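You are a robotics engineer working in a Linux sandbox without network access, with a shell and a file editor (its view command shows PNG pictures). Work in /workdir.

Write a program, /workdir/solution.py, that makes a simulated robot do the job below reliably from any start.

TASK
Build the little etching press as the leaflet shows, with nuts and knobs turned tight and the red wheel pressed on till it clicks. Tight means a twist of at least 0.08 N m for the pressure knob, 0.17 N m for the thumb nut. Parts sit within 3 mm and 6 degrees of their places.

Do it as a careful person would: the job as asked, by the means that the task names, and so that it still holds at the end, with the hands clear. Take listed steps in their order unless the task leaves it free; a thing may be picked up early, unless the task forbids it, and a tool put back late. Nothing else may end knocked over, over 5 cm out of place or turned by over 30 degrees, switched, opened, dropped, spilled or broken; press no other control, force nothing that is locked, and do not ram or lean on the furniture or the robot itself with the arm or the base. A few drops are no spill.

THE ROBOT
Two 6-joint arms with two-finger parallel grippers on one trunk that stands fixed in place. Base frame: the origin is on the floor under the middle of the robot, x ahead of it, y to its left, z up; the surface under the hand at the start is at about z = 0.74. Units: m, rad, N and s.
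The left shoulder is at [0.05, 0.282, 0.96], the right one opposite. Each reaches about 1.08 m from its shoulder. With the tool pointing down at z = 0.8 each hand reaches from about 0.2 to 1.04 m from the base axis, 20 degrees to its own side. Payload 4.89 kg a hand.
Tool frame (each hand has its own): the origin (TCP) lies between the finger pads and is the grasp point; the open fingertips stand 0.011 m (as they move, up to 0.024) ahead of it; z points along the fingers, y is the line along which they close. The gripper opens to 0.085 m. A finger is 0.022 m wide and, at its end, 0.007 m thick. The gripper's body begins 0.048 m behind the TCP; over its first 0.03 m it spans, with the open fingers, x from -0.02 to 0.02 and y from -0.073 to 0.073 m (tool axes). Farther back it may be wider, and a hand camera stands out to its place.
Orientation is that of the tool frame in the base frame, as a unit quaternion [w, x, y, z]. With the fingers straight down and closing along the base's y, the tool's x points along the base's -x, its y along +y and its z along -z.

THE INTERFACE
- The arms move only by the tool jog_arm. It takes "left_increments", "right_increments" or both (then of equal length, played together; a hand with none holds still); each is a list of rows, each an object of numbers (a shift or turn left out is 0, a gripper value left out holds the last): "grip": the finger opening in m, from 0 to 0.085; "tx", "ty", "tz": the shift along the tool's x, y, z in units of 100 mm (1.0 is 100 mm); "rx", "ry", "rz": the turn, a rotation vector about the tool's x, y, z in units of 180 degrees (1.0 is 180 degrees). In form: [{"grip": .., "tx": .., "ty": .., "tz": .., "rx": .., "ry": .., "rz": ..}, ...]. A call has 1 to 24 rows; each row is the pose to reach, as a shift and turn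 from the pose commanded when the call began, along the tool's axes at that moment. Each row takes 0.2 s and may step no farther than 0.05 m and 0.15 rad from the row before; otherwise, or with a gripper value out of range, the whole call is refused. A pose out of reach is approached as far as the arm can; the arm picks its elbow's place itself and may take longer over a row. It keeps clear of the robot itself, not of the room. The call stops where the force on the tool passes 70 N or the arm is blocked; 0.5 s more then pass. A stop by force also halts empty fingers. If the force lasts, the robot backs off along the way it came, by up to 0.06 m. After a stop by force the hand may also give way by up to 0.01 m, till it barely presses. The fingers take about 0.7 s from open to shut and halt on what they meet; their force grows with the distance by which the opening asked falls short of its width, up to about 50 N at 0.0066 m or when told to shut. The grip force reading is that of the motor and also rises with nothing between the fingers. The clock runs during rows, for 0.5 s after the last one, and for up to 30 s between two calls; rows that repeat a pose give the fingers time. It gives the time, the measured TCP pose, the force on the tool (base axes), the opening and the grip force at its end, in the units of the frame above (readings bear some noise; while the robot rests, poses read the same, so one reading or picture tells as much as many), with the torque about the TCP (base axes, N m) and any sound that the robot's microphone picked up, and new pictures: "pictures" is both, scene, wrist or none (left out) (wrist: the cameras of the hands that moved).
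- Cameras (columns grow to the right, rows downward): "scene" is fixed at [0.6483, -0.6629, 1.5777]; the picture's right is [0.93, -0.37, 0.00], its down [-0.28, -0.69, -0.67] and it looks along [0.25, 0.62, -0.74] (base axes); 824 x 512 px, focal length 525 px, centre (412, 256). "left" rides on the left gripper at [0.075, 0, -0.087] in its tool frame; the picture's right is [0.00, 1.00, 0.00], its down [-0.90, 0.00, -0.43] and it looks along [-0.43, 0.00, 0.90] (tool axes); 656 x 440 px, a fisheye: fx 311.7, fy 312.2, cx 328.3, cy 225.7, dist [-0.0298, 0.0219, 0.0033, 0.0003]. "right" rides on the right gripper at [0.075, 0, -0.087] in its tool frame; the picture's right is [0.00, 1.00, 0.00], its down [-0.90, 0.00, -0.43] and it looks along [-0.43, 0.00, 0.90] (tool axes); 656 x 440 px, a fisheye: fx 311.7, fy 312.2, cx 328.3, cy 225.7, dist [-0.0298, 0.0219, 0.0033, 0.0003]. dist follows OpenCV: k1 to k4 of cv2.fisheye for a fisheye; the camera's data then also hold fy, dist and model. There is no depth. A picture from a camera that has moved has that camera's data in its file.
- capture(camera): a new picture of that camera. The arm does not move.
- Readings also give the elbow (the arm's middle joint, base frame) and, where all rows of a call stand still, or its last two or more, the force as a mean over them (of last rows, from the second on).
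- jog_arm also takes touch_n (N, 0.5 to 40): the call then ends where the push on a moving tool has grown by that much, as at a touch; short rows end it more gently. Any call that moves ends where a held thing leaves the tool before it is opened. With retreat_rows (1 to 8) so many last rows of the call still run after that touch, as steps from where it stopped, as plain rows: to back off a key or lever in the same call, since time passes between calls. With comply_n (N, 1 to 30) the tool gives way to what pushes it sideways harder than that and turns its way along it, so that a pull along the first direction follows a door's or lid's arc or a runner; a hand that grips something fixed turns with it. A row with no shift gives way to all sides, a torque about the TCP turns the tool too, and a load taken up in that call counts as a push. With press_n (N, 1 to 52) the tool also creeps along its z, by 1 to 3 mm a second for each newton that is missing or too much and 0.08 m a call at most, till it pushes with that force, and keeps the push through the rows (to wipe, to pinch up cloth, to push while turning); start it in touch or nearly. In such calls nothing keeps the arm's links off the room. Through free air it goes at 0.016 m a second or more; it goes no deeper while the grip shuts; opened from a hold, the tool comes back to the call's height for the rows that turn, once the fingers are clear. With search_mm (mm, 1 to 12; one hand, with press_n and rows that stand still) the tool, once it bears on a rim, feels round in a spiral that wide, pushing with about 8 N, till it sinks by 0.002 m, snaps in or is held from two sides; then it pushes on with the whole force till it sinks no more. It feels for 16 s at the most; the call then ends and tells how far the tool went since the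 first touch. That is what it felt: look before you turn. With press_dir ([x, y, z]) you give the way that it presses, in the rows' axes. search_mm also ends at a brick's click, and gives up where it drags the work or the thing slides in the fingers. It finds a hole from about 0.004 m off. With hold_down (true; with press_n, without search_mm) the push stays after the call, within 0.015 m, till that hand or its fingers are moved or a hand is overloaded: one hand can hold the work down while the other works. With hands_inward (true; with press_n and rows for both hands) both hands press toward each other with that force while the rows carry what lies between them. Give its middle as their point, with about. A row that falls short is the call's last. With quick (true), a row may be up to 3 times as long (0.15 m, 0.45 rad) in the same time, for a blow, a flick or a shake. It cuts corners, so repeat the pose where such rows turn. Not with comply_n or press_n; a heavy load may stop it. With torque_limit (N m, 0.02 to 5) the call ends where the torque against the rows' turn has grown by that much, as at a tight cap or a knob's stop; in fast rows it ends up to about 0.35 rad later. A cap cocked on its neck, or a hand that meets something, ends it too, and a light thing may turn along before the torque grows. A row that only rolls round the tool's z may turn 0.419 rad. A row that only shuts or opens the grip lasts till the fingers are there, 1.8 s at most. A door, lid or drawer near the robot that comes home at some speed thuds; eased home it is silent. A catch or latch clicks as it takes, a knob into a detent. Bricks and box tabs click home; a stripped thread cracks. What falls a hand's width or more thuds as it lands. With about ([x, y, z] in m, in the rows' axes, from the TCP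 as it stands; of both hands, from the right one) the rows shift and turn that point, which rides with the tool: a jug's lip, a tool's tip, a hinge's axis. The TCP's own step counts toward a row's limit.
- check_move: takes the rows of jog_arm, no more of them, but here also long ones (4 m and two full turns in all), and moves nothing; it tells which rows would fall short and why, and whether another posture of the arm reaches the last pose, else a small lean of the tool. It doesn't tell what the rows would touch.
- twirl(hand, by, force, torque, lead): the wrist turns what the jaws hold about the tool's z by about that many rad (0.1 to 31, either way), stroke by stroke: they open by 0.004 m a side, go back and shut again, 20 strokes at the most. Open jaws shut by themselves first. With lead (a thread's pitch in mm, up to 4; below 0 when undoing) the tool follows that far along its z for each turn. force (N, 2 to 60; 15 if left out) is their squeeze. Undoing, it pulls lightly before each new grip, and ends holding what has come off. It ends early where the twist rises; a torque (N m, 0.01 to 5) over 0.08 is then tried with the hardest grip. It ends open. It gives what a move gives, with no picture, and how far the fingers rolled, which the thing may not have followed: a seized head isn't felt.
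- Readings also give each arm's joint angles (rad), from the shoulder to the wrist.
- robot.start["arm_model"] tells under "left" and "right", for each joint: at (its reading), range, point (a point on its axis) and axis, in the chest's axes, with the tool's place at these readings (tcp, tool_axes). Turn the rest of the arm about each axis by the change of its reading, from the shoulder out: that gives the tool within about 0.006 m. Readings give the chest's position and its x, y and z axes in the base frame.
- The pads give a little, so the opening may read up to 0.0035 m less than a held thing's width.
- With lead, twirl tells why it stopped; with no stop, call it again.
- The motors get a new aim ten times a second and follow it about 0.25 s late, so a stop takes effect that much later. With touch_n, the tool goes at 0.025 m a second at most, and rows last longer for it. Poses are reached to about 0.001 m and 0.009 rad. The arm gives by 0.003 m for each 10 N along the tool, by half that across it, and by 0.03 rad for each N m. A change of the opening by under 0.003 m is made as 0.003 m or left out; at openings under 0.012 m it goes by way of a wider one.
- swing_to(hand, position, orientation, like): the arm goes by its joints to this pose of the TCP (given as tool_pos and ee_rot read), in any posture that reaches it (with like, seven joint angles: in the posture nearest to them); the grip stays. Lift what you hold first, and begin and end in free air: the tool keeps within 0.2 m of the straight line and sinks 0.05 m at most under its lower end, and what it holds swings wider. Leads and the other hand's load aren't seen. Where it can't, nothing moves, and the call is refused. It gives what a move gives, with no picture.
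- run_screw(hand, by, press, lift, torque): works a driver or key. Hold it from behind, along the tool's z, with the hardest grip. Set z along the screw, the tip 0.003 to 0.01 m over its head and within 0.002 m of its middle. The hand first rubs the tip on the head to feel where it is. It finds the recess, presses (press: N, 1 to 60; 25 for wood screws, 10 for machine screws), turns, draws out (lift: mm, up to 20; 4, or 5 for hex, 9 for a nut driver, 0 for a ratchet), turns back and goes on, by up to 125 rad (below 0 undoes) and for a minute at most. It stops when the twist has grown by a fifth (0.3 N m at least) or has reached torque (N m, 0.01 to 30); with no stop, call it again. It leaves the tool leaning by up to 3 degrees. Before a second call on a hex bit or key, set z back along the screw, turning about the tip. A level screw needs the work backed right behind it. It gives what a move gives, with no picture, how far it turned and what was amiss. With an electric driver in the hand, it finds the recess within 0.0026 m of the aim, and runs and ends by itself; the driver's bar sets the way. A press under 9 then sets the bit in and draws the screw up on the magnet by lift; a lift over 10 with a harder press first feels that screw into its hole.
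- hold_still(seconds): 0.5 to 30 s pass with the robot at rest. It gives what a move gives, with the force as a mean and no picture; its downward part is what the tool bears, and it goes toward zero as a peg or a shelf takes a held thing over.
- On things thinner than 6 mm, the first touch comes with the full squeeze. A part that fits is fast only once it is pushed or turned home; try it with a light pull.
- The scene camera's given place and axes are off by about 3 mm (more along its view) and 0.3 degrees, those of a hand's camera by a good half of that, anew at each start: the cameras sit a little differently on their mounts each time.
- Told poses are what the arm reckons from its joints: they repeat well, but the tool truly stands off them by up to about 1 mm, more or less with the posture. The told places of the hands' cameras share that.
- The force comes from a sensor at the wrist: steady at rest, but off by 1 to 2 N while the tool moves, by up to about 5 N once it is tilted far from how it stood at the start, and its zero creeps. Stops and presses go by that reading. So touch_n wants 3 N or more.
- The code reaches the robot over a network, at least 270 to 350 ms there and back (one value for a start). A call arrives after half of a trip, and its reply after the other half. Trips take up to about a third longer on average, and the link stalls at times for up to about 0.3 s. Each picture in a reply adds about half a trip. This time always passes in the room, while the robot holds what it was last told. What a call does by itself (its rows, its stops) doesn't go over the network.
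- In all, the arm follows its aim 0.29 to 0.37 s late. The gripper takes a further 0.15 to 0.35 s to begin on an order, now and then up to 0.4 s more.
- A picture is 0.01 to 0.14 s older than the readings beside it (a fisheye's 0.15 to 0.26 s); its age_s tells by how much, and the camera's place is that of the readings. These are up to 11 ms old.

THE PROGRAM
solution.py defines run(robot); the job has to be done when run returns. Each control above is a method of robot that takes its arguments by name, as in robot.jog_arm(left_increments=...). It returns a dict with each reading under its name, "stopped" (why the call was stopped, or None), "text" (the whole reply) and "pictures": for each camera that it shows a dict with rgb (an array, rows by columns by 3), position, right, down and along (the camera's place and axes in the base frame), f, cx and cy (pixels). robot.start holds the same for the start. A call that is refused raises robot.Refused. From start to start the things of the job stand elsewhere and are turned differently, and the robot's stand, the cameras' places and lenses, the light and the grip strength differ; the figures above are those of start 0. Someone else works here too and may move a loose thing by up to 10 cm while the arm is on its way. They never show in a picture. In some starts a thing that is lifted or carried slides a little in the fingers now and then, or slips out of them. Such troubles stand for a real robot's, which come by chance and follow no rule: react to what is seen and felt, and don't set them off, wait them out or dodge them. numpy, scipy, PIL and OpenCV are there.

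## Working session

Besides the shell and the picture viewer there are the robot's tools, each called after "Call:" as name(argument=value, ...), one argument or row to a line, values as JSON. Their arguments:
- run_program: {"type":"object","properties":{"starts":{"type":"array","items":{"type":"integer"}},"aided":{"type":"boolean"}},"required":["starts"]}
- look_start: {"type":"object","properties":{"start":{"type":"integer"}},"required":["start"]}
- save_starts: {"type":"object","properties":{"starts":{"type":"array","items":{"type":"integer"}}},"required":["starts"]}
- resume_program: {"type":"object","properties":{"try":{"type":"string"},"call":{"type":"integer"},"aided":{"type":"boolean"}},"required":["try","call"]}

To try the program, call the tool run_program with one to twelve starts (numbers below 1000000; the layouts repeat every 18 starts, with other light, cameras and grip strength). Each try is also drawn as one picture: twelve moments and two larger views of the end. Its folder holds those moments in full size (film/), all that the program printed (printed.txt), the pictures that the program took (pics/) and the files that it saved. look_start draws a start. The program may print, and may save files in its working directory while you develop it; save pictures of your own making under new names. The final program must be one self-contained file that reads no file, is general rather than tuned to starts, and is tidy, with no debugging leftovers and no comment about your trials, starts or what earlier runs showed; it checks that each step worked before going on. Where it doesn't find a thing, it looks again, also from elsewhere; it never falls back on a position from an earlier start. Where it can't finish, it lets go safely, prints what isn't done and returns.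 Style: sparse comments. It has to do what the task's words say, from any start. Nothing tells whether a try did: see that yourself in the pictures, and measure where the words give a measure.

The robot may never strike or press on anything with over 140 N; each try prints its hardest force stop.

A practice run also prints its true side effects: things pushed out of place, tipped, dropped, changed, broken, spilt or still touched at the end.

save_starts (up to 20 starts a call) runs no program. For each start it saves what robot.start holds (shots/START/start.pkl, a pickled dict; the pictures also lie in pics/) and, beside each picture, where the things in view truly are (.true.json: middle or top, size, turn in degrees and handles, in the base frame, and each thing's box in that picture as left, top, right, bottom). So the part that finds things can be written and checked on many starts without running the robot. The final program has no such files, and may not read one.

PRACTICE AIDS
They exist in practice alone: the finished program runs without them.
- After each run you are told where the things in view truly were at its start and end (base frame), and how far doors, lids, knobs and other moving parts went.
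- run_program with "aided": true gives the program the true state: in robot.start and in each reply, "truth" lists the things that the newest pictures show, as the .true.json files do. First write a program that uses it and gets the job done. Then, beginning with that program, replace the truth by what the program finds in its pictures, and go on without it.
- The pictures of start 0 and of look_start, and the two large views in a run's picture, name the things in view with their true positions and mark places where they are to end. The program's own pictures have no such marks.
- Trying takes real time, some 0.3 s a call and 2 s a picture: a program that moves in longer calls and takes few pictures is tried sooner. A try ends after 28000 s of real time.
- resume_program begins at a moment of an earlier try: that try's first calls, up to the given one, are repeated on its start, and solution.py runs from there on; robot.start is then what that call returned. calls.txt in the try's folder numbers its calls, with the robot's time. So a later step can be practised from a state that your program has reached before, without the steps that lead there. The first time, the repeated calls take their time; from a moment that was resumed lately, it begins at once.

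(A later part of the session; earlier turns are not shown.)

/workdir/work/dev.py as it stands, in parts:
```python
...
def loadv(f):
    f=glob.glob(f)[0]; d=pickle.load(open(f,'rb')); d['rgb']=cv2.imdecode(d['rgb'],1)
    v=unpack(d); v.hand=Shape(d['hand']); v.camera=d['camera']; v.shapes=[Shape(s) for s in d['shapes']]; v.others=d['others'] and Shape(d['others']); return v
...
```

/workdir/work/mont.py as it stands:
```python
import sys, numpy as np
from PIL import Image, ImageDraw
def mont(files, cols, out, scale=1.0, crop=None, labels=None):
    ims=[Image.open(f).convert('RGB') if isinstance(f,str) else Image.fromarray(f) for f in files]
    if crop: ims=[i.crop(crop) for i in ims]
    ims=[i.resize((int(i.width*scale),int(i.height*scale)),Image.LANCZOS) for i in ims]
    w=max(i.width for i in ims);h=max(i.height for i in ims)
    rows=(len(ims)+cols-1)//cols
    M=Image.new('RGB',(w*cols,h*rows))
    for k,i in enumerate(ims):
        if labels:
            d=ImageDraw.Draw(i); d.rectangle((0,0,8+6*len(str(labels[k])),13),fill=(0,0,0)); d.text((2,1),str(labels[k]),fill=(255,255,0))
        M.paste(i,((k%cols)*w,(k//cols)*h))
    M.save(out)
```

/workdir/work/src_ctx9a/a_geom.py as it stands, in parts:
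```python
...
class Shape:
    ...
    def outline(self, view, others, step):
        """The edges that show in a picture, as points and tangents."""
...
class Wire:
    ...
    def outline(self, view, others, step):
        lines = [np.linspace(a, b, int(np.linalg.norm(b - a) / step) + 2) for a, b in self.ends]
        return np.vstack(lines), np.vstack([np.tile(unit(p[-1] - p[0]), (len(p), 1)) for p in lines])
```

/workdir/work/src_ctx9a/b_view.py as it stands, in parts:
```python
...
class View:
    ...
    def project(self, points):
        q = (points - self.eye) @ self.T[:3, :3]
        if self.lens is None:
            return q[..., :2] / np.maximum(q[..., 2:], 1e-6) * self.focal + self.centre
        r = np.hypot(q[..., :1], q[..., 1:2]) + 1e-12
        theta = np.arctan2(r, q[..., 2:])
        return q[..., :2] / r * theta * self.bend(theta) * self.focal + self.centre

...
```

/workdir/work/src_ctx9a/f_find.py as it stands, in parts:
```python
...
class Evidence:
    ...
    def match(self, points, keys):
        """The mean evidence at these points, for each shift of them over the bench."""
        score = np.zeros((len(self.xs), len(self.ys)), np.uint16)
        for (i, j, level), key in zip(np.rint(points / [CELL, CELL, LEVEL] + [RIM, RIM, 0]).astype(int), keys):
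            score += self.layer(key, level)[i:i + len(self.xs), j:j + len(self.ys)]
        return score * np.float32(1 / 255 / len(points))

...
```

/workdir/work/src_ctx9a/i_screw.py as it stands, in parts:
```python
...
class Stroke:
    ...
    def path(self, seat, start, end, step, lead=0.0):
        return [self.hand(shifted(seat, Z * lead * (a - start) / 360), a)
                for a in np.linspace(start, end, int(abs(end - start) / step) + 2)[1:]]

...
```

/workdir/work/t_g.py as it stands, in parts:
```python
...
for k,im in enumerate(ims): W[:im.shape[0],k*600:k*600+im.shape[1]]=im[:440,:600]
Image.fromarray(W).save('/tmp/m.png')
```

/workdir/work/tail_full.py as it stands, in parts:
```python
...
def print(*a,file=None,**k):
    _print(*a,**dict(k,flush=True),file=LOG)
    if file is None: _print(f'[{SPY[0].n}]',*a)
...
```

Call:
run_program(
  starts=[110,111,112,113,114,115,116,117,118,119],
)

```text
start 110: the program ran to its end; ended at 1951 s after 598 calls; force stops 0; side effects: none; picture: runs/037_start110/film.png
truly, at the start (base frame, m): drive roller middle [0.906, -0.111, 0.765], turned -90.0 degrees; top roller middle [0.915, -0.181, 0.765], turned -90.0 degrees; press bed middle [0.867, 0.33, 0.761], turned -90.0 degrees; grey press felt middle [0.778, 0.33, 0.759], turned -90.0 degrees; cream press felt middle [0.693, 0.33, 0.759], turned -90.0 degrees; side frame middle [0.95, 0.395, 0.809], turned -90.0 degrees; bearing block middle [0.672, 0.09, 0.76], turned -62.0 degrees; bridge bar middle [0.798, -0.109, 0.755], turned -74.0 degrees; side frame middle [0.95, 0.26, 0.809], turned -90.0 degrees; bearing block middle [0.852, -0.24, 0.76], turned 5.0 degrees; bridge bar middle [0.779, -0.307, 0.755], turned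 -104.0 degrees; thumb nut middle [0.658, -0.177, 0.755], turned -105.0 degrees; thumb nut middle [0.855, -0.294, 0.755], turned 146.0 degrees; thumb nut middle [0.644, 0.005, 0.755], turned -161.0 degrees; thumb nut middle [0.701, -0.03, 0.755], turned -177.0 degrees; pressure knob middle [0.723, 0.032, 0.759], turned -62.0 degrees
truly, at the end (base frame, m): drive roller middle [0.837, 0.061, 0.795], turned -90.0 degrees; top roller middle [0.846, 0.06, 0.845], turned -90.0 degrees; press bed middle [0.846, 0.06, 0.815], turned -90.0 degrees; grey press felt middle [0.845, 0.061, 0.821], turned 90.0 degrees; cream press felt middle [0.845, 0.06, 0.826], turned 90.0 degrees; side frame middle [0.801, 0.06, 0.821], turned 90.0 degrees; bearing block middle [0.89, 0.061, 0.862], turned -90.0 degrees; bridge bar middle [0.89, 0.061, 0.886], turned -90.0 degrees; side frame middle [0.89, 0.061, 0.821], turned -90.0 degrees; bearing block middle [0.801, 0.06, 0.862], turned 90.0 degrees; bridge bar middle [0.8, 0.06, 0.886], turned -90.0 degrees; thumb nut middle [0.89, 0.021, 0.899], turned -79.0 degrees; thumb nut middle [0.8, 0.021, 0.899], turned 164.0 degrees; thumb nut middle [0.8, 0.101, 0.899], turned -126.0 degrees; thumb nut middle [0.89, 0.101, 0.899], turned -156.0 degrees; pressure knob middle [0.89, 0.061, 0.898], turned -135.0 degrees
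[91] cream felt: the left arm was stopped in row 10 (left hand): the held thing left the tool; the commanded pose is now the measured one
[118] cream felt: the fingers did not take it as they should
[145] cream felt: the fingers did not take it as they should
[240] bridge bar: the right arm was stopped in row 3 (right hand): the held thing left the tool; the commanded pose is now the measured one
[598] The press is built.
[598] cpu 339 time 1951.0

start 111: the program ran to its end; ended at 1693 s after 535 calls; force stops 0; side effects: none; picture: runs/037_start111/film.png
truly, at the start (base frame, m): drive roller middle [0.906, -0.061, 0.765], turned -90.0 degrees; top roller middle [0.915, -0.131, 0.765], turned -90.0 degrees; press bed middle [0.867, 0.38, 0.761], turned -90.0 degrees; grey press felt middle [0.778, 0.38, 0.759], turned -90.0 degrees; cream press felt middle [0.693, 0.38, 0.759], turned -90.0 degrees; side frame middle [0.95, 0.445, 0.809], turned -90.0 degrees; bearing block middle [0.675, 0.169, 0.76], turned -94.0 degrees; bridge bar middle [0.803, -0.08, 0.755], turned -90.0 degrees; side frame middle [0.95, 0.31, 0.809], turned -90.0 degrees; bearing block middle [0.617, -0.038, 0.751], turned 90.0 degrees; bridge bar middle [0.826, -0.258, 0.755], turned -32.0 degrees; thumb nut middle [0.671, 0.106, 0.755], turned -179.0 degrees; thumb nut middle [0.728, 0.044, 0.755], turned 25.0 degrees; thumb nut middle [0.699, -0.112, 0.755], turned 163.0 degrees; thumb nut middle [0.751, -0.005, 0.755], turned -24.0 degrees; pressure knob middle [0.647, -0.145, 0.757], turned 159.0 degrees
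truly, at the end (base frame, m): drive roller middle [0.838, 0.11, 0.795], turned -91.0 degrees; top roller middle [0.845, 0.11, 0.845], turned -90.0 degrees; press bed middle [0.846, 0.11, 0.815], turned -90.0 degrees; grey press felt middle [0.845, 0.111, 0.821], turned -90.0 degrees; cream press felt middle [0.846, 0.111, 0.826], turned -90.0 degrees; side frame middle [0.8, 0.11, 0.821], turned 89.0 degrees; bearing block middle [0.892, 0.11, 0.862], turned -90.0 degrees; bridge bar middle [0.891, 0.11, 0.886], turned -90.0 degrees; side frame middle [0.891, 0.11, 0.821], turned -90.0 degrees; bearing block middle [0.801, 0.11, 0.862], turned 89.0 degrees; bridge bar middle [0.801, 0.11, 0.886], turned 90.0 degrees; thumb nut middle [0.89, 0.07, 0.899], turned -173.0 degrees; thumb nut middle [0.8, 0.151, 0.899], turned 26.0 degrees; thumb nut middle [0.89, 0.15, 0.899], turned -179.0 degrees; thumb nut middle [0.8, 0.071, 0.899], turned -26.0 degrees; pressure knob middle [0.801, 0.11, 0.898], turned -158.0 degrees
[173] bearing block: the left arm was stopped in row 8 (left hand): the held thing left the tool; the commanded pose is now the measured one
[535] The press is built.
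[535] cpu 286 time 1693.2

start 112: the program ran to its end; ended at 1543 s after 488 calls; force stops 0; side effects: none; picture: runs/037_start112/film.png
truly, at the start (base frame, m): drive roller middle [0.906, -0.111, 0.765], turned -90.0 degrees; top roller middle [0.915, -0.181, 0.765], turned -90.0 degrees; press bed middle [0.867, 0.33, 0.761], turned -90.0 degrees; grey press felt middle [0.778, 0.33, 0.759], turned -90.0 degrees; cream press felt middle [0.693, 0.33, 0.759], turned -90.0 degrees; side frame middle [0.95, 0.395, 0.809], turned -90.0 degrees; bearing block middle [0.689, 0.218, 0.76], turned -8.0 degrees; bridge bar middle [0.695, -0.026, 0.755], turned 132.0 degrees; side frame middle [0.95, 0.26, 0.809], turned -90.0 degrees; bearing block middle [0.656, -0.21, 0.76], turned -136.0 degrees; bridge bar middle [0.765, -0.294, 0.755], turned 160.0 degrees; thumb nut middle [0.714, -0.105, 0.755], turned 123.0 degrees; thumb nut middle [0.834, -0.167, 0.755], turned 3.0 degrees; thumb nut middle [0.709, -0.196, 0.755], turned 102.0 degrees; thumb nut middle [0.65, -0.31, 0.755], turned 121.0 degrees; pressure knob middle [0.629, -0.113, 0.755], turned 147.0 degrees
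truly, at the end (base frame, m): drive roller middle [0.837, 0.06, 0.795], turned -90.0 degrees; top roller middle [0.845, 0.06, 0.845], turned -90.0 degrees; press bed middle [0.846, 0.06, 0.815], turned -90.0 degrees; grey press felt middle [0.846, 0.061, 0.821], turned 90.0 degrees; cream press felt middle [0.846, 0.061, 0.826], turned -90.0 degrees; side frame middle [0.801, 0.06, 0.821], turned 90.0 degrees; bearing block middle [0.89, 0.06, 0.862], turned -90.0 degrees; bridge bar middle [0.891, 0.06, 0.886], turned 90.0 degrees; side frame middle [0.89, 0.06, 0.821], turned -90.0 degrees; bearing block middle [0.801, 0.06, 0.862], turned -90.0 degrees; bridge bar middle [0.801, 0.061, 0.886], turned -90.0 degrees; thumb nut middle [0.891, 0.101, 0.899], turned 150.0 degrees; thumb nut middle [0.801, 0.021, 0.899], turned 4.0 degrees; thumb nut middle [0.801, 0.101, 0.899], turned -168.0 degrees; thumb nut middle [0.891, 0.021, 0.899], turned 133.0 degrees; pressure knob middle [0.891, 0.06, 0.898], turned 152.0 degrees
[488] The press is built.
[488] cpu 205 time 1542.7

start 113: the program ran to its end; ended at 1562 s after 494 calls; force stops 0; side effects: none; picture: runs/037_start113/film.png
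truly, at the start (base frame, m): drive roller middle [0.906, -0.211, 0.765], turned -90.0 degrees; top roller middle [0.915, -0.281, 0.765], turned -90.0 degrees; press bed middle [0.867, 0.23, 0.761], turned -90.0 degrees; grey press felt middle [0.778, 0.23, 0.759], turned -90.0 degrees; cream press felt middle [0.693, 0.23, 0.759], turned -90.0 degrees; side frame middle [0.95, 0.295, 0.809], turned -90.0 degrees; bearing block middle [0.752, -0.303, 0.76], turned 92.0 degrees; bridge bar middle [0.632, -0.03, 0.754], turned -47.0 degrees; side frame middle [0.95, 0.16, 0.809], turned -90.0 degrees; bearing block middle [0.684, -0.14, 0.76], turned 141.0 degrees; bridge bar middle [0.868, -0.386, 0.755], turned -71.0 degrees; thumb nut middle [0.707, -0.279, 0.755], turned -47.0 degrees; thumb nut middle [0.773, -0.225, 0.755], turned -77.0 degrees; thumb nut middle [0.739, -0.345, 0.755], turned -113.0 degrees; thumb nut middle [0.814, -0.279, 0.755], turned -167.0 degrees; pressure knob middle [0.731, -0.061, 0.759], turned 33.0 degrees
truly, at the end (base frame, m): drive roller middle [0.838, -0.041, 0.795], turned -91.0 degrees; top roller middle [0.846, -0.041, 0.845], turned -90.0 degrees; press bed middle [0.846, -0.04, 0.815], turned -90.0 degrees; grey press felt middle [0.847, -0.04, 0.821], turned -90.0 degrees; cream press felt middle [0.848, -0.042, 0.826], turned -90.0 degrees; side frame middle [0.8, -0.041, 0.821], turned -90.0 degrees; bearing block middle [0.801, -0.041, 0.862], turned -90.0 degrees; bridge bar middle [0.891, -0.04, 0.886], turned -90.0 degrees; side frame middle [0.891, -0.041, 0.821], turned -90.0 degrees; bearing block middle [0.891, -0.042, 0.862], turned -90.0 degrees; bridge bar middle [0.8, -0.041, 0.886], turned 89.0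 degrees; thumb nut middle [0.801, -0.001, 0.899], turned -27.0 degrees; thumb nut middle [0.891, -0.001, 0.899], turned -37.0 degrees; thumb nut middle [0.8, -0.081, 0.899], turned -100.0 degrees; thumb nut middle [0.89, -0.081, 0.899], turned -139.0 degrees; pressure knob middle [0.8, -0.041, 0.898], turned -170.0 degrees
[494] The press is built.
[494] cpu 248 time 1562.0

start 114: the program ran to its end; ended at 1481 s after 471 calls; force stops 0; side effects: none; picture: runs/037_start114/film.png
truly, at the start (base frame, m): drive roller middle [0.906, -0.061, 0.765], turned -90.0 degrees; top roller middle [0.915, -0.131, 0.765], turned -90.0 degrees; press bed middle [0.867, 0.38, 0.761], turned -90.0 degrees; grey press felt middle [0.778, 0.38, 0.759], turned -90.0 degrees; cream press felt middle [0.693, 0.38, 0.759], turned -90.0 degrees; side frame middle [0.95, 0.445, 0.809], turned -90.0 degrees; bearing block middle [0.651, -0.135, 0.76], turned 119.0 degrees; bridge bar middle [0.803, -0.08, 0.755], turned -90.0 degrees; side frame middle [0.95, 0.31, 0.809], turned -90.0 degrees; bearing block middle [0.652, -0.182, 0.76], turned 9.0 degrees; bridge bar middle [0.803, -0.218, 0.755], turned -90.0 degrees; thumb nut middle [0.652, 0.166, 0.755], turned -84.0 degrees; thumb nut middle [0.743, 0.106, 0.755], turned 8.0 degrees; thumb nut middle [0.887, -0.248, 0.755], turned 5.0 degrees; thumb nut middle [0.662, 0.062, 0.755], turned 175.0 degrees; pressure knob middle [0.648, 0.102, 0.757], turned -147.0 degrees
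truly, at the end (base frame, m): drive roller middle [0.837, 0.11, 0.795], turned -90.0 degrees; top roller middle [0.845, 0.11, 0.845], turned -90.0 degrees; press bed middle [0.846, 0.109, 0.815], turned -90.0 degrees; grey press felt middle [0.846, 0.11, 0.821], turned -90.0 degrees; cream press felt middle [0.845, 0.11, 0.826], turned -90.0 degrees; side frame middle [0.8, 0.111, 0.821], turned 90.0 degrees; bearing block middle [0.891, 0.11, 0.862], turned 90.0 degrees; bridge bar middle [0.89, 0.11, 0.886], turned -90.0 degrees; side frame middle [0.89, 0.11, 0.821], turned -90.0 degrees; bearing block middle [0.8, 0.111, 0.862], turned -90.0 degrees; bridge bar middle [0.801, 0.11, 0.886], turned -90.0 degrees; thumb nut middle [0.89, 0.07, 0.899], turned -78.0 degrees; thumb nut middle [0.89, 0.15, 0.899], turned 9.0 degrees; thumb nut middle [0.8, 0.071, 0.899], turned 36.0 degrees; thumb nut middle [0.8, 0.151, 0.899], turned 161.0 degrees; pressure knob middle [0.89, 0.11, 0.898], turned -176.0 degrees
[471] The press is built.
[471] cpu 222 time 1480.4

start 115: the program ran to its end; ended at 2268 s after 726 calls; force stops 0; side effects: none; picture: runs/037_start115/film.png
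truly, at the start (base frame, m): drive roller middle [0.906, -0.111, 0.765], turned -90.0 degrees; top roller middle [0.915, -0.181, 0.765], turned -90.0 degrees; press bed middle [0.867, 0.33, 0.761], turned -90.0 degrees; grey press felt middle [0.778, 0.33, 0.759], turned -90.0 degrees; cream press felt middle [0.693, 0.33, 0.759], turned -90.0 degrees; side frame middle [0.95, 0.395, 0.809], turned -90.0 degrees; bearing block middle [0.746, 0.129, 0.76], turned -87.0 degrees; bridge bar middle [0.721, 0.057, 0.755], turned -138.0 degrees; side frame middle [0.95, 0.26, 0.809], turned -90.0 degrees; bearing block middle [0.743, -0.268, 0.76], turned 165.0 degrees; bridge bar middle [0.837, -0.281, 0.755], turned -69.0 degrees; thumb nut middle [0.648, -0.001, 0.755], turned -22.0 degrees; thumb nut middle [0.723, -0.013, 0.755], turned -97.0 degrees; thumb nut middle [0.631, -0.185, 0.748], turned -77.0 degrees; thumb nut middle [0.627, -0.101, 0.752], turned -83.0 degrees; pressure knob middle [0.768, -0.174, 0.759], turned -157.0 degrees
truly, at the end (base frame, m): drive roller middle [0.837, 0.06, 0.795], turned -90.0 degrees; top roller middle [0.845, 0.06, 0.845], turned -90.0 degrees; press bed middle [0.846, 0.06, 0.815], turned -90.0 degrees; grey press felt middle [0.846, 0.061, 0.821], turned 90.0 degrees; cream press felt middle [0.845, 0.06, 0.826], turned -90.0 degrees; side frame middle [0.8, 0.06, 0.821], turned 90.0 degrees; bearing block middle [0.8, 0.06, 0.862], turned -90.0 degrees; bridge bar middle [0.89, 0.06, 0.886], turned 90.0 degrees; side frame middle [0.89, 0.06, 0.821], turned -90.0 degrees; bearing block middle [0.89, 0.061, 0.862], turned 90.0 degrees; bridge bar middle [0.8, 0.06, 0.886], turned 90.0 degrees; thumb nut middle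 [0.89, 0.021, 0.899], turned 5.0 degrees; thumb nut middle [0.89, 0.101, 0.899], turned -81.0 degrees; thumb nut middle [0.8, 0.101, 0.899], turned -32.0 degrees; thumb nut middle [0.8, 0.021, 0.899], turned 146.0 degrees; pressure knob middle [0.89, 0.06, 0.898], turned -132.0 degrees
[26] side frame: the left arm was stopped in row 3 (left hand): the held thing left the tool; the commanded pose is now the measured one
[153] bearing block: it is not where it was
[220] thumb nut: the left arm was stopped in row 5 (left hand): the held thing left the tool; the commanded pose is now the measured one
[489] thumb nut: the left arm was stopped in row 3 (left hand): the held thing left the tool; the commanded pose is now the measured one
[726] The press is built.
[726] cpu 449 time 2267.9

start 116: the program ran to its end; ended at 1718 s after 529 calls; force stops 0; side effects: none; picture: runs/037_start116/film.png
truly, at the start (base frame, m): drive roller middle [0.906, -0.061, 0.765], turned -90.0 degrees; top roller middle [0.915, -0.131, 0.765], turned -90.0 degrees; press bed middle [0.867, 0.38, 0.761], turned -90.0 degrees; grey press felt middle [0.778, 0.38, 0.759], turned -90.0 degrees; cream press felt middle [0.693, 0.38, 0.759], turned -90.0 degrees; side frame middle [0.95, 0.445, 0.809], turned -90.0 degrees; bearing block middle [0.759, 0.115, 0.76], turned -72.0 degrees; bridge bar middle [0.718, -0.001, 0.755], turned 176.0 degrees; side frame middle [0.95, 0.31, 0.809], turned -90.0 degrees; bearing block middle [0.757, 0.196, 0.76], turned -172.0 degrees; bridge bar middle [0.859, -0.233, 0.755], turned -141.0 degrees; thumb nut middle [0.677, 0.095, 0.755], turned -118.0 degrees; thumb nut middle [0.751, -0.075, 0.755], turned 22.0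 degrees; thumb nut middle [0.63, -0.207, 0.752], turned 82.0 degrees; thumb nut middle [0.739, 0.07, 0.755], turned 169.0 degrees; pressure knob middle [0.803, -0.12, 0.759], turned -75.0 degrees
truly, at the end (base frame, m): drive roller middle [0.837, 0.111, 0.795], turned -90.0 degrees; top roller middle [0.845, 0.11, 0.845], turned -90.0 degrees; press bed middle [0.845, 0.11, 0.815], turned -90.0 degrees; grey press felt middle [0.844, 0.111, 0.821], turned -90.0 degrees; cream press felt middle [0.844, 0.111, 0.826], turned -90.0 degrees; side frame middle [0.799, 0.111, 0.821], turned 90.0 degrees; bearing block middle [0.8, 0.111, 0.862], turned -90.0 degrees; bridge bar middle [0.89, 0.111, 0.886], turned 90.0 degrees; side frame middle [0.889, 0.111, 0.821], turned -90.0 degrees; bearing block middle [0.889, 0.111, 0.862], turned 90.0 degrees; bridge bar middle [0.8, 0.11, 0.886], turned -90.0 degrees; thumb nut middle [0.89, 0.15, 0.899], turned -126.0 degrees; thumb nut middle [0.8, 0.151, 0.899], turned 43.0 degrees; thumb nut middle [0.799, 0.071, 0.899], turned -137.0 degrees; thumb nut middle [0.889, 0.07, 0.899], turned 174.0 degrees; pressure knob middle [0.89, 0.111, 0.898], turned 61.0 degrees
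[529] The press is built.
[529] cpu 268 time 1717.5

start 117: the program ran to its end; ended at 1597 s after 511 calls; force stops 0; side effects: none; picture: runs/037_start117/film.png
truly, at the start (base frame, m): drive roller middle [0.906, -0.061, 0.765], turned -90.0 degrees; top roller middle [0.915, -0.131, 0.765], turned -90.0 degrees; press bed middle [0.867, 0.38, 0.761], turned -90.0 degrees; grey press felt middle [0.778, 0.38, 0.759], turned -90.0 degrees; cream press felt middle [0.693, 0.38, 0.759], turned -90.0 degrees; side frame middle [0.95, 0.445, 0.809], turned -90.0 degrees; bearing block middle [0.607, 0.11, 0.751], turned 81.0 degrees; bridge bar middle [0.803, -0.08, 0.755], turned -90.0 degrees; side frame middle [0.95, 0.31, 0.809], turned -90.0 degrees; bearing block middle [0.739, 0.142, 0.76], turned -179.0 degrees; bridge bar middle [0.715, -0.201, 0.755], turned -91.0 degrees; thumb nut middle [0.651, -0.133, 0.755], turned 38.0 degrees; thumb nut middle [0.689, -0.023, 0.755], turned 47.0 degrees; thumb nut middle [0.744, 0.082, 0.755], turned -65.0 degrees; thumb nut middle [0.763, -0.191, 0.755], turned 26.0 degrees; pressure knob middle [0.848, -0.186, 0.759], turned 43.0 degrees
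truly, at the end (base frame, m): drive roller middle [0.837, 0.11, 0.795], turned -90.0 degrees; top roller middle [0.845, 0.11, 0.845], turned -91.0 degrees; press bed middle [0.845, 0.109, 0.815], turned -91.0 degrees; grey press felt middle [0.847, 0.11, 0.821], turned -90.0 degrees; cream press felt middle [0.845, 0.11, 0.826], turned -90.0 degrees; side frame middle [0.8, 0.111, 0.821], turned 90.0 degrees; bearing block middle [0.8, 0.111, 0.862], turned -90.0 degrees; bridge bar middle [0.89, 0.11, 0.886], turned -90.0 degrees; side frame middle [0.89, 0.11, 0.821], turned -90.0 degrees; bearing block middle [0.89, 0.11, 0.862], turned 90.0 degrees; bridge bar middle [0.8, 0.111, 0.886], turned -90.0 degrees; thumb nut middle [0.891, 0.15, 0.899], turned 57.0 degrees; thumb nut middle [0.89, 0.07, 0.899], turned 55.0 degrees; thumb nut middle [0.801, 0.15, 0.899], turned -79.0 degrees; thumb nut middle [0.8, 0.07, 0.899], turned 56.0 degrees; pressure knob middle [0.89, 0.11, 0.898], turned -97.0 degrees
[511] The press is built.
[511] cpu 239 time 1596.6

start 118: the program ran to its end; ended at 1644 s after 555 calls; force stops 0; side effects: none; picture: runs/037_start118/film.png
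truly, at the start (base frame, m): drive roller middle [0.906, -0.161, 0.765], turned -90.0 degrees; top roller middle [0.915, -0.231, 0.765], turned -90.0 degrees; press bed middle [0.867, 0.28, 0.761], turned -90.0 degrees; grey press felt middle [0.778, 0.28, 0.759], turned -90.0 degrees; cream press felt middle [0.693, 0.28, 0.759], turned -90.0 degrees; side frame middle [0.95, 0.345, 0.809], turned -90.0 degrees; bearing block middle [0.65, -0.343, 0.76], turned 1.0 degrees; bridge bar middle [0.803, -0.18, 0.755], turned -90.0 degrees; side frame middle [0.95, 0.21, 0.809], turned -90.0 degrees; bearing block middle [0.75, 0.049, 0.76], turned 110.0 degrees; bridge bar middle [0.652, -0.25, 0.755], turned 92.0 degrees; thumb nut middle [0.722, 0.005, 0.755], turned -89.0 degrees; thumb nut middle [0.667, 0.038, 0.755], turned 35.0 degrees; thumb nut middle [0.631, -0.141, 0.748], turned 74.0 degrees; thumb nut middle [0.861, -0.288, 0.755], turned 107.0 degrees; pressure knob middle [0.685, -0.024, 0.759], turned 61.0 degrees
truly, at the end (base frame, m): drive roller middle [0.838, 0.011, 0.795], turned -90.0 degrees; top roller middle [0.845, 0.01, 0.845], turned -90.0 degrees; press bed middle [0.845, 0.011, 0.815], turned -90.0 degrees; grey press felt middle [0.846, 0.012, 0.821], turned -90.0 degrees; cream press felt middle [0.846, 0.01, 0.826], turned -90.0 degrees; side frame middle [0.8, 0.011, 0.821], turned -90.0 degrees; bearing block middle [0.8, 0.011, 0.862], turned 90.0 degrees; bridge bar middle [0.801, 0.01, 0.886], turned -90.0 degrees; side frame middle [0.891, 0.011, 0.821], turned -90.0 degrees; bearing block middle [0.891, 0.011, 0.862], turned 90.0 degrees; bridge bar middle [0.89, 0.011, 0.886], turned 90.0 degrees; thumb nut middle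 [0.8, 0.051, 0.899], turned -76.0 degrees; thumb nut middle [0.89, 0.05, 0.899], turned 39.0 degrees; thumb nut middle [0.8, -0.029, 0.899], turned 9.0 degrees; thumb nut middle [0.89, -0.03, 0.899], turned 131.0 degrees; pressure knob middle [0.89, 0.011, 0.898], turned 155.0 degrees
[555] The press is built.
[555] cpu 241 time 1644.3

start 119: the program ran to its end; ended at 1016 s after 251 calls; force stops 0; side effects: none; picture: runs/037_start119/film.png
truly, at the start (base frame, m): drive roller middle [0.906, -0.211, 0.765], turned -90.0 degrees; top roller middle [0.915, -0.281, 0.765], turned -90.0 degrees; press bed middle [0.867, 0.23, 0.761], turned -90.0 degrees; grey press felt middle [0.778, 0.23, 0.759], turned -90.0 degrees; cream press felt middle [0.693, 0.23, 0.759], turned -90.0 degrees; side frame middle [0.95, 0.295, 0.809], turned -90.0 degrees; bearing block middle [0.613, -0.055, 0.751], turned -61.0 degrees; bridge bar middle [0.803, -0.23, 0.755], turned -90.0 degrees; side frame middle [0.95, 0.16, 0.809], turned -90.0 degrees; bearing block middle [0.641, -0.29, 0.76], turned 45.0 degrees; bridge bar middle [0.803, -0.368, 0.755], turned -90.0 degrees; thumb nut middle [0.644, -0.141, 0.755], turned 47.0 degrees; thumb nut middle [0.647, -0.35, 0.755], turned -34.0 degrees; thumb nut middle [0.754, -0.065, 0.755], turned -78.0 degrees; thumb nut middle [0.705, -0.264, 0.755], turned -9.0 degrees; pressure knob middle [0.747, -0.121, 0.759], turned -72.0 degrees
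truly, at the end (base frame, m): drive roller middle [0.906, -0.211, 0.765], turned -90.0 degrees; top roller middle [0.915, -0.281, 0.765], turned -90.0 degrees; press bed middle [0.867, 0.23, 0.761], turned -90.0 degrees; grey press felt middle [0.778, 0.23, 0.759], turned -90.0 degrees; cream press felt middle [0.693, 0.23, 0.759], turned -90.0 degrees; side frame middle [1.002, 0.337, 0.759], turned -171.0 degrees; bearing block middle [0.613, -0.055, 0.751], turned -61.0 degrees; bridge bar middle [0.803, -0.23, 0.755], turned -90.0 degrees; side frame middle [0.89, -0.04, 0.821], turned -90.0 degrees; bearing block middle [0.641, -0.29, 0.76], turned 45.0 degrees; bridge bar middle [0.803, -0.368, 0.755], turned -90.0 degrees; thumb nut middle [0.644, -0.141, 0.755], turned 47.0 degrees; thumb nut middle [0.647, -0.35, 0.755], turned -34.0 degrees; thumb nut middle [0.754, -0.065, 0.755], turned -78.0 degrees; thumb nut middle [0.705, -0.264, 0.755], turned -10.0 degrees; pressure knob middle [0.747, -0.12, 0.759], turned -72.0 degrees
[59] side frame: it has slid too far in the fingers
[110] side frame: no hand can get at it
[130] side frame: no hand can get at it
[150] side frame: no hand can get at it
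[170] side frame: no hand can get at it
[190] side frame: no hand can get at it
[230] side frame: no hand can get at it
[250] side frame: no hand can get at it
[251] Not done: side frame, drive roller, press bed, grey felt, cream felt, top roller, bearing block, bearing block, bridge bar, bridge bar, thumb nut, thumb nut, thumb nut, thumb nut, pressure knob, pressure knob, red wheel
[251] cpu 386 time 1016.0
```

```bash
cd /workdir; sed -n 18,90p runs/037_start119/log.txt | cut -c1-190
```

```text
[20 56s] found top roller 0.35 0.41 [  69.83 -241.28    3.83] 0.00
[20 56s] stock 18 18 
[20 56s] step 0
[20 56s] plan side frame 5.14 left [45, 45] [  0.   18.1 115.1] [30, 21]
[22 97s] hover side frame 0.74 [0.51 0.34 0.  ] 0.06
[25 103s] closed 14.00 14.00 [-0.04  0.41 -0.21] [-0.9  2.5  4.9]
[27 109s] held 0.61 0.61 [-2.66 -0.06  2.77] [ 0.05 -1.54  0.11]
[27 109s] press 0.66 [ 0.65 -0.86  0.01] [-0.03 -0.02  0.12] [0. 0. 0.]
[29 118s] lowered None [0.1  1.02 0.38] [-0.1  4.2  8.6] [ 0.13  0.15 -0.06]
[32 123s] press 0.63 [0.6  0.04 0.22] [-0.   -0.05 -0.01] [ 0.29 -0.43  0.  ]
[32 123s] inspect 0.54 [0.   0.   0.33] 0.00
[32 123s] step 1
[32 123s] plan side frame 2.99 left [15, 15] [  0.    20.57 113.67] [30, 21]
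[34 132s] hover side frame 0.71 [-0.07 -0.35  0.  ] 0.04
[37 138s] closed 14.00 14.00 [-0.5  -0.11 -0.11] [0.1 0.9 1.7]
[39 144s] held 0.37 0.29 [ 0.28 -0.18  3.4 ] [-0.99 12.91  0.39]
[39 144s] press 0.58 [-0.27 -0.11 -0.69] [ 0.04  0.08 -0.01] [ 0.55 -0.41  0.  ]
[41 148s] lowered the force on the tool changed by as much [  1.4   -0.69 154.33] [ 0.2  1.9 -1.8] [-0.06  0.03 -0.01]
[42 166s] searched [  2.6   -2.09 151.53] [-0.5  1.   6.8] None
[43 168s] lowered the force on the tool changed by as much [  2.8   -2.39 151.43] [-0.7  0.3  1.4] [-0.16  0.01  0.06]
[44 169s] lowered the force on the tool changed by as much [  3.3   -1.69 151.63] [-1.   0.6  0.8] [-0.1   0.02  0.06]
[45 192s] searched [11.4   2.01 70.63] [ 0.3  1.7 -2.3] None
[46 194s] lowered the force on the tool changed by as much [11.5   1.51 45.93] [-0.1  0.1 -0.8] [-0.04  0.06 -0.01]
[47 196s] lowered the force on the tool changed by as much [11.1   1.71 44.93] [ 0.3  1.1 -1.3] [-0.12  0.   -0.02]
[49 201s] held 0.57 0.32 [2.27 0.15 4.42] [ 0.78 18.51 -0.67]
[49 201s] press 0.59 [ 0.42 -0.35 -0.8 ] [ 0.06  0.   -0.11] [ 0.31 -0.4   0.  ]
[51 206s] lowered the force on the tool changed by as much [  0.68   1.11 144.78] [0.  2.5 0. ] [0.1  0.05 0.  ]
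[52 207s] lowered the force on the tool changed by as much [  0.18   0.31 144.48] [0.2 2.3 0.6] [ 0.09  0.06 -0.02]
[53 225s] searched [ -1.72  -0.29 143.98] [2.4 0.5 7.2] None
[54 226s] lowered the force on the tool changed by as much [ -2.12  -0.49 143.58] [-0.1 -0.3  2.8] [0.09 0.   0.01]
[55 244s] searched [  0.58  -3.59 142.58] [1.6 2.2 5.3] None
[56 246s] lowered the force on the tool changed by as much [  0.08  -4.39 141.88] [-0.4  0.1  3. ] [0.01 0.02 0.04]
[57 247s] lowered the force on the tool changed by as much [ -0.22  -4.29 141.88] [0.1 0.8 1.7] [ 0.11 -0.02  0.03]
[59 250s] held 0.72 0.63 [2.74 0.08 3.69] [ 0.05 15.85 -0.04]
side frame: it has slid too far in the fingers
[59 250s] trouble
[60 256s] held 0.12 0.12 [ 0.62 -0.04 -1.23] [ 0.03  0.73 -0.01]
[62 261s] lowered the force on the tool changed by as much [-0.9   0.59 20.69] [ 0.2 -0.1 -0.1] [-0.31  0.07 -0.01]
[63 262s] lowered the force on the tool changed by as much [-1.1   0.29 20.39] [ 0.1 -0.2 -0.1] [-0.31  0.05 -0.01]
[64 280s] searched [-0.2  -0.61 17.99] [0.9 0.6 5.9] None
[65 282s] lowered the force on the tool changed by as much [-0.4  -1.61 15.49] [-0.1 -0.2 -0.8] [-0.17  0.08 -0.01]
[66 283s] lowered the force on the tool changed by as much [-0.5  -1.11 15.29] [ 0.3  0.3 -0.5] [-0.24  0.04 -0.02]
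[67 288s] searched [-1.5  -0.11  0.69] [ 0.2  2.4 -0.2] stopped in row 2 (left hand): it sank and bears again, or is held from two sides; the commanded pose is now the measured one
[68 289s] lowered None [-1.4  -0.31  0.69] [0.2 1.9 4.8] [ 0.02  0.22 -0.02]
[90 351s] found side frame 0.45 0.68 [157.   378.75  -2.77] 90.20
[90 351s] stock 16 17 ['side frame', 'bearing block']
[110 440s] found bearing block 0.45 0.53 [-232.22  -15.67  -10.41] 90.00
[110 440s] stock 17 17 ['bearing block']
[110 440s] step 1
side frame: no hand can get at it
[110 440s] trouble
[130 529s] stock 17 17 []
[130 529s] step 1
side frame: no hand can get at it
[130 529s] trouble
[150 602s] stock 17 17 []
[150 602s] step 1
side frame: no hand can get at it
[150 602s] trouble
[170 678s] stock 17 17 []
[170 678s] step 1
side frame: no hand can get at it
[170 678s] trouble
[190 752s] stock 17 17 []
[190 752s] step 1
side frame: no hand can get at it
[190 752s] trouble
[210 825s] stock 16 17 ['bearing block']
[230 913s] found bearing block 0.45 0.53 [-232.38  -15.74  -10.5 ] 90.00
[230 913s] stock 17 17 ['bearing block']
[230 913s] step 1
side frame: no hand can get at it
[230 913s] trouble
```

View /workdir/runs/037_start119/film.png

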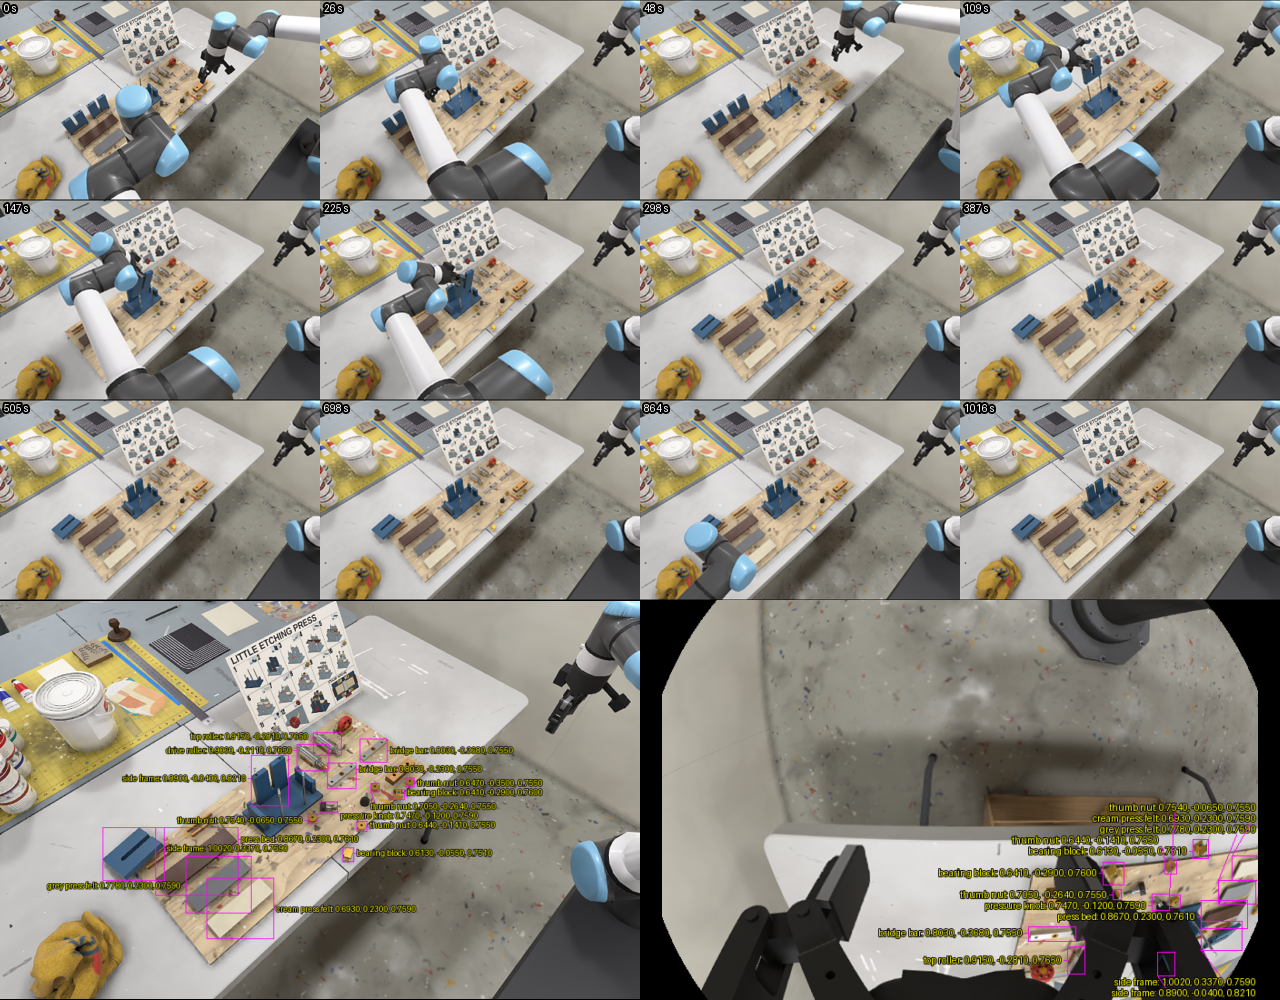

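```bash
cd /workdir/work; export OMP_NUM_THREADS=1 OPENBLAS_NUM_THREADS=1; ls ../runs/037_start119/ | grep '^v_'; cat > t_v.py <<'E'
"""t_v.py glob... : whole saved views with their overlays -> /tmp/m.png"""
from dev import *
ims=[]
for f in sys.argv[1:]:
    v=loadv(f); im=v.rgb.astype(np.uint8).copy()
    for s in v.shapes:
        for u in v.project(s.outline(v,None,3e-3)[0]): cv2.circle(im,(int(u[0]*16),int(u[1]*16)),12,(0,255,0),-1,cv2.LINE_AA,4)
    cv2.putText(im,os.path.basename(glob.glob(f)[0])[2:-4],(60,20),0,0.6,(255,255,0),2); ims.append(im[:,40:616])
c=min(3,len(ims)) if len(ims)!=4 else 2
while len(ims)%c: ims.append(ims[0]*0)
Image.fromarray(np.vstack([np.hstack(ims[k:k+c]) for k in range(0,len(ims),c)])).save('/tmp/m.png')
E
python3 t_v.py '../runs/037_start119/v_039*held*' '../runs/037_start119/v_049*held*' '../runs/037_start119/v_059*held*' '../runs/037_start119/v_060*held*'
```

```text
v_022_001_hover.pkl
v_027_002_held.pkl
v_032_003_inspect.pkl
v_034_004_hover.pkl
v_039_005_held.pkl
v_049_006_held.pkl
v_059_007_held.pkl
v_060_008_held.pkl
```

View /tmp/m.png

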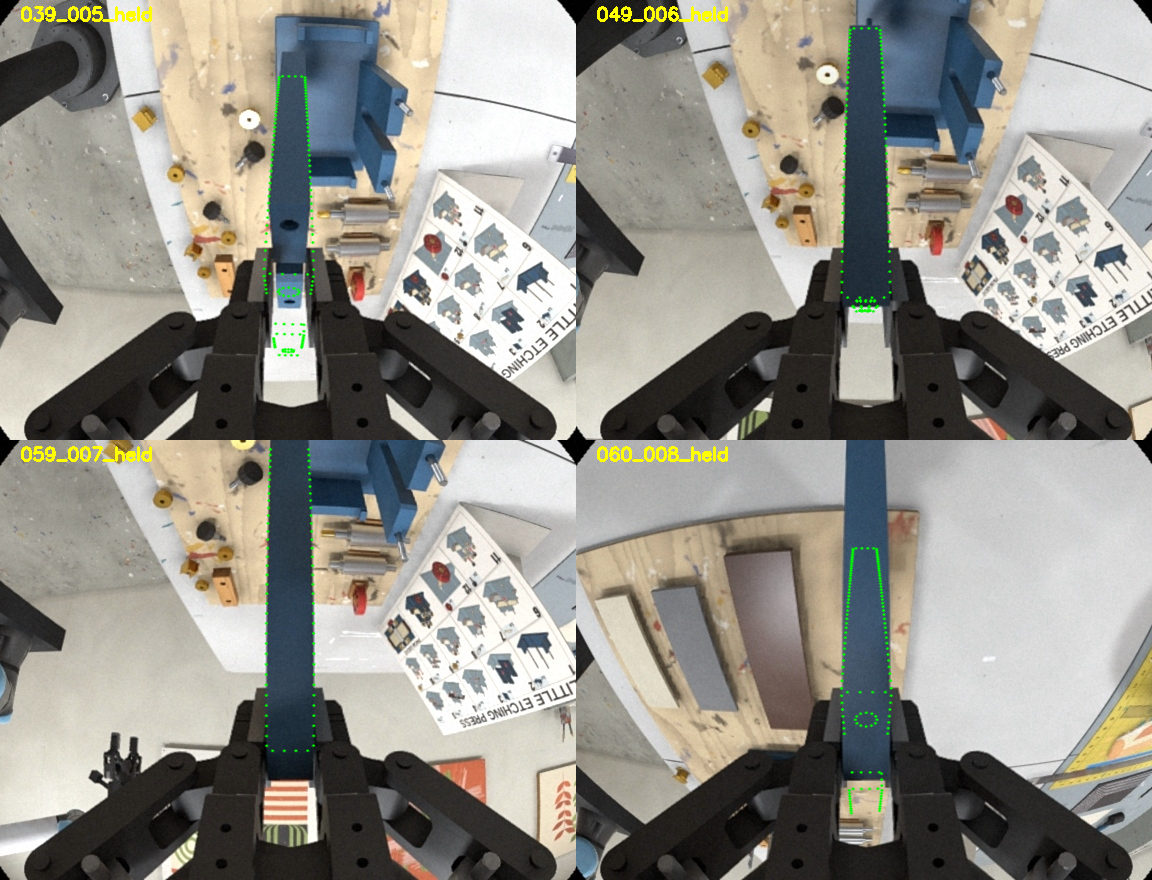

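```bash
cd /workdir/work; export OMP_NUM_THREADS=1 OPENBLAS_NUM_THREADS=1; cat > t_hs.py <<'E'
import re,glob,collections,numpy as np
S=collections.defaultdict(list)
for f in sorted(glob.glob('/workdir/runs/0[23]*_start*/log.txt')):
    if f.split('/')[3][:3] not in ('024','029','030','036','037'): continue
    kind=None
    for l in open(f):
        m=re.match(r'\[(\d+) \d+s\] hover (\D+) \d',l)
        if m: kind=m.group(2)
        m=re.match(r'\[(\d+) \d+s\] held (\S+) (\S+) \[(.*?)\] \[(.*?)\]',l)
        if m:
            s=float(m.group(2)); d=np.array(m.group(4).split(),float); r=np.array(m.group(5).split(),float)
            S[kind].append((s,np.linalg.norm(d),abs(r[1]),f.split('/')[3],m.group(1),d,r))
for k,v in S.items():
    s=np.array([x[0] for x in v]); print(k,len(v),'support pct 0,2,10,50',np.percentile(s,(0,2,10,50)).round(2))
    for x in v:
        if x[1]>3.5 or x[2]>6 or x[0]<0.33: print('     ',x[3],x[4],x[0],x[5].round(1),x[6][1].round(1))
E
python3 t_hs.py
```

```text
side frame 101 support pct 0,2,10,50 [0.12 0.51 0.57 0.64]
      024_start43 91 0.55 [1.2 0.  4. ] 0.2
      024_start45 48 0.63 [0.  0.2 5.7] 0.1
      030_start1050 27 0.65 [-1.9 -0.   4.6] -2.8
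      036_start100 27 0.64 [-1.8 -0.1  3.8] -2.9
      037_start110 39 0.6 [-0.7 -0.1  6.5] 0.2
      037_start119 27 0.61 [-2.7 -0.1  2.8] -1.5
      037_start119 39 0.37 [ 0.3 -0.2  3.4] 12.9
      037_start119 49 0.57 [2.3 0.2 4.4] 18.5
      037_start119 59 0.72 [2.7 0.1 3.7] 15.8
      037_start119 60 0.12 [ 0.6 -0.  -1.2] 0.7
drive roller 63 support pct 0,2,10,50 [0.37 0.4  0.44 0.5 ]
press bed 48 support pct 0,2,10,50 [0.49 0.51 0.53 0.67]
grey felt 47 support pct 0,2,10,50 [0.54 0.56 0.58 0.65]
cream felt 47 support pct 0,2,10,50 [0.57 0.62 0.63 0.72]
top roller 50 support pct 0,2,10,50 [0.28 0.41 0.46 0.5 ]
      036_start103 135 0.28 [-1.1 -0.   4.3] 9.0
      037_start117 121 0.53 [ 1.  0. -0.] -6.3
bearing block 120 support pct 0,2,10,50 [0.23 0.26 0.32 0.52]
      024_start45 175 0.27 [-2.2 -0.4  2. ] 1.5
      024_start45 188 0.31 [4.  0.  3.3] 7.2
      024_start45 197 0.28 [-0.6 -0.2  0.5] 6.3
      024_start45 206 0.27 [-0.2 -0.   0.6] -0.2
      024_start45 215 0.26 [-0.1 -0.   0.3] 0.0
      024_start45 225 0.32 [-0.   0.1 -0. ] -0.2
      024_start45 236 0.28 [0. 0. 0.] 0.2
      024_start45 245 0.27 [-0.1 -0.   0.4] -0.4
      024_start45 255 0.23 [-0.3 -0.   0.3] -0.2
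      024_start45 264 0.23 [-0.1  0.1  0.3] -0.1
      024_start45 273 0.27 [ 3.9 -0.   3.5] 3.6
      024_start45 286 0.29 [-5.   0.  -1.2] -2.5
      024_start45 297 0.28 [ 0.3 -0.2 -0.5] -0.5
      029_start47 134 0.78 [-3.   0.   4.1] 8.2
      030_start46 183 0.69 [-3.4  0.2  4. ] 7.3
      030_start46 215 0.5 [-5.3 -0.3  4.8] 8.0
bridge bar 87 support pct 0,2,10,50 [0.53 0.55 0.59 0.65]
      029_start50 150 0.59 [ 0.6 -0.   4. ] -0.4
thumb nut 175 support pct 0,2,10,50 [0.39 0.46 0.52 0.72]
      036_start100 375 0.55 [-2.8  0.   4.4] 5.6
pressure knob 85 support pct 0,2,10,50 [0.31 0.39 0.45 0.56]
      024_start42 401 0.52 [ 1.5 -0.3  1.1] -6.9
      029_start1007 460 0.5 [-1.4 -0.1  2.6] 6.3
      029_start47 479 0.31 [0.6 0.5 1. ] 0.1
      029_start51 611 0.64 [-3.1 -0.1  3.9] 4.2
      030_start1050 483 0.58 [-1.  -0.1 -0.2] 6.6
      036_start108 436 0.62 [ 2.9 -0.   3.1] 0.2
red wheel 46 support pct 0,2,10,50 [0.57 0.59 0.63 0.68]
```

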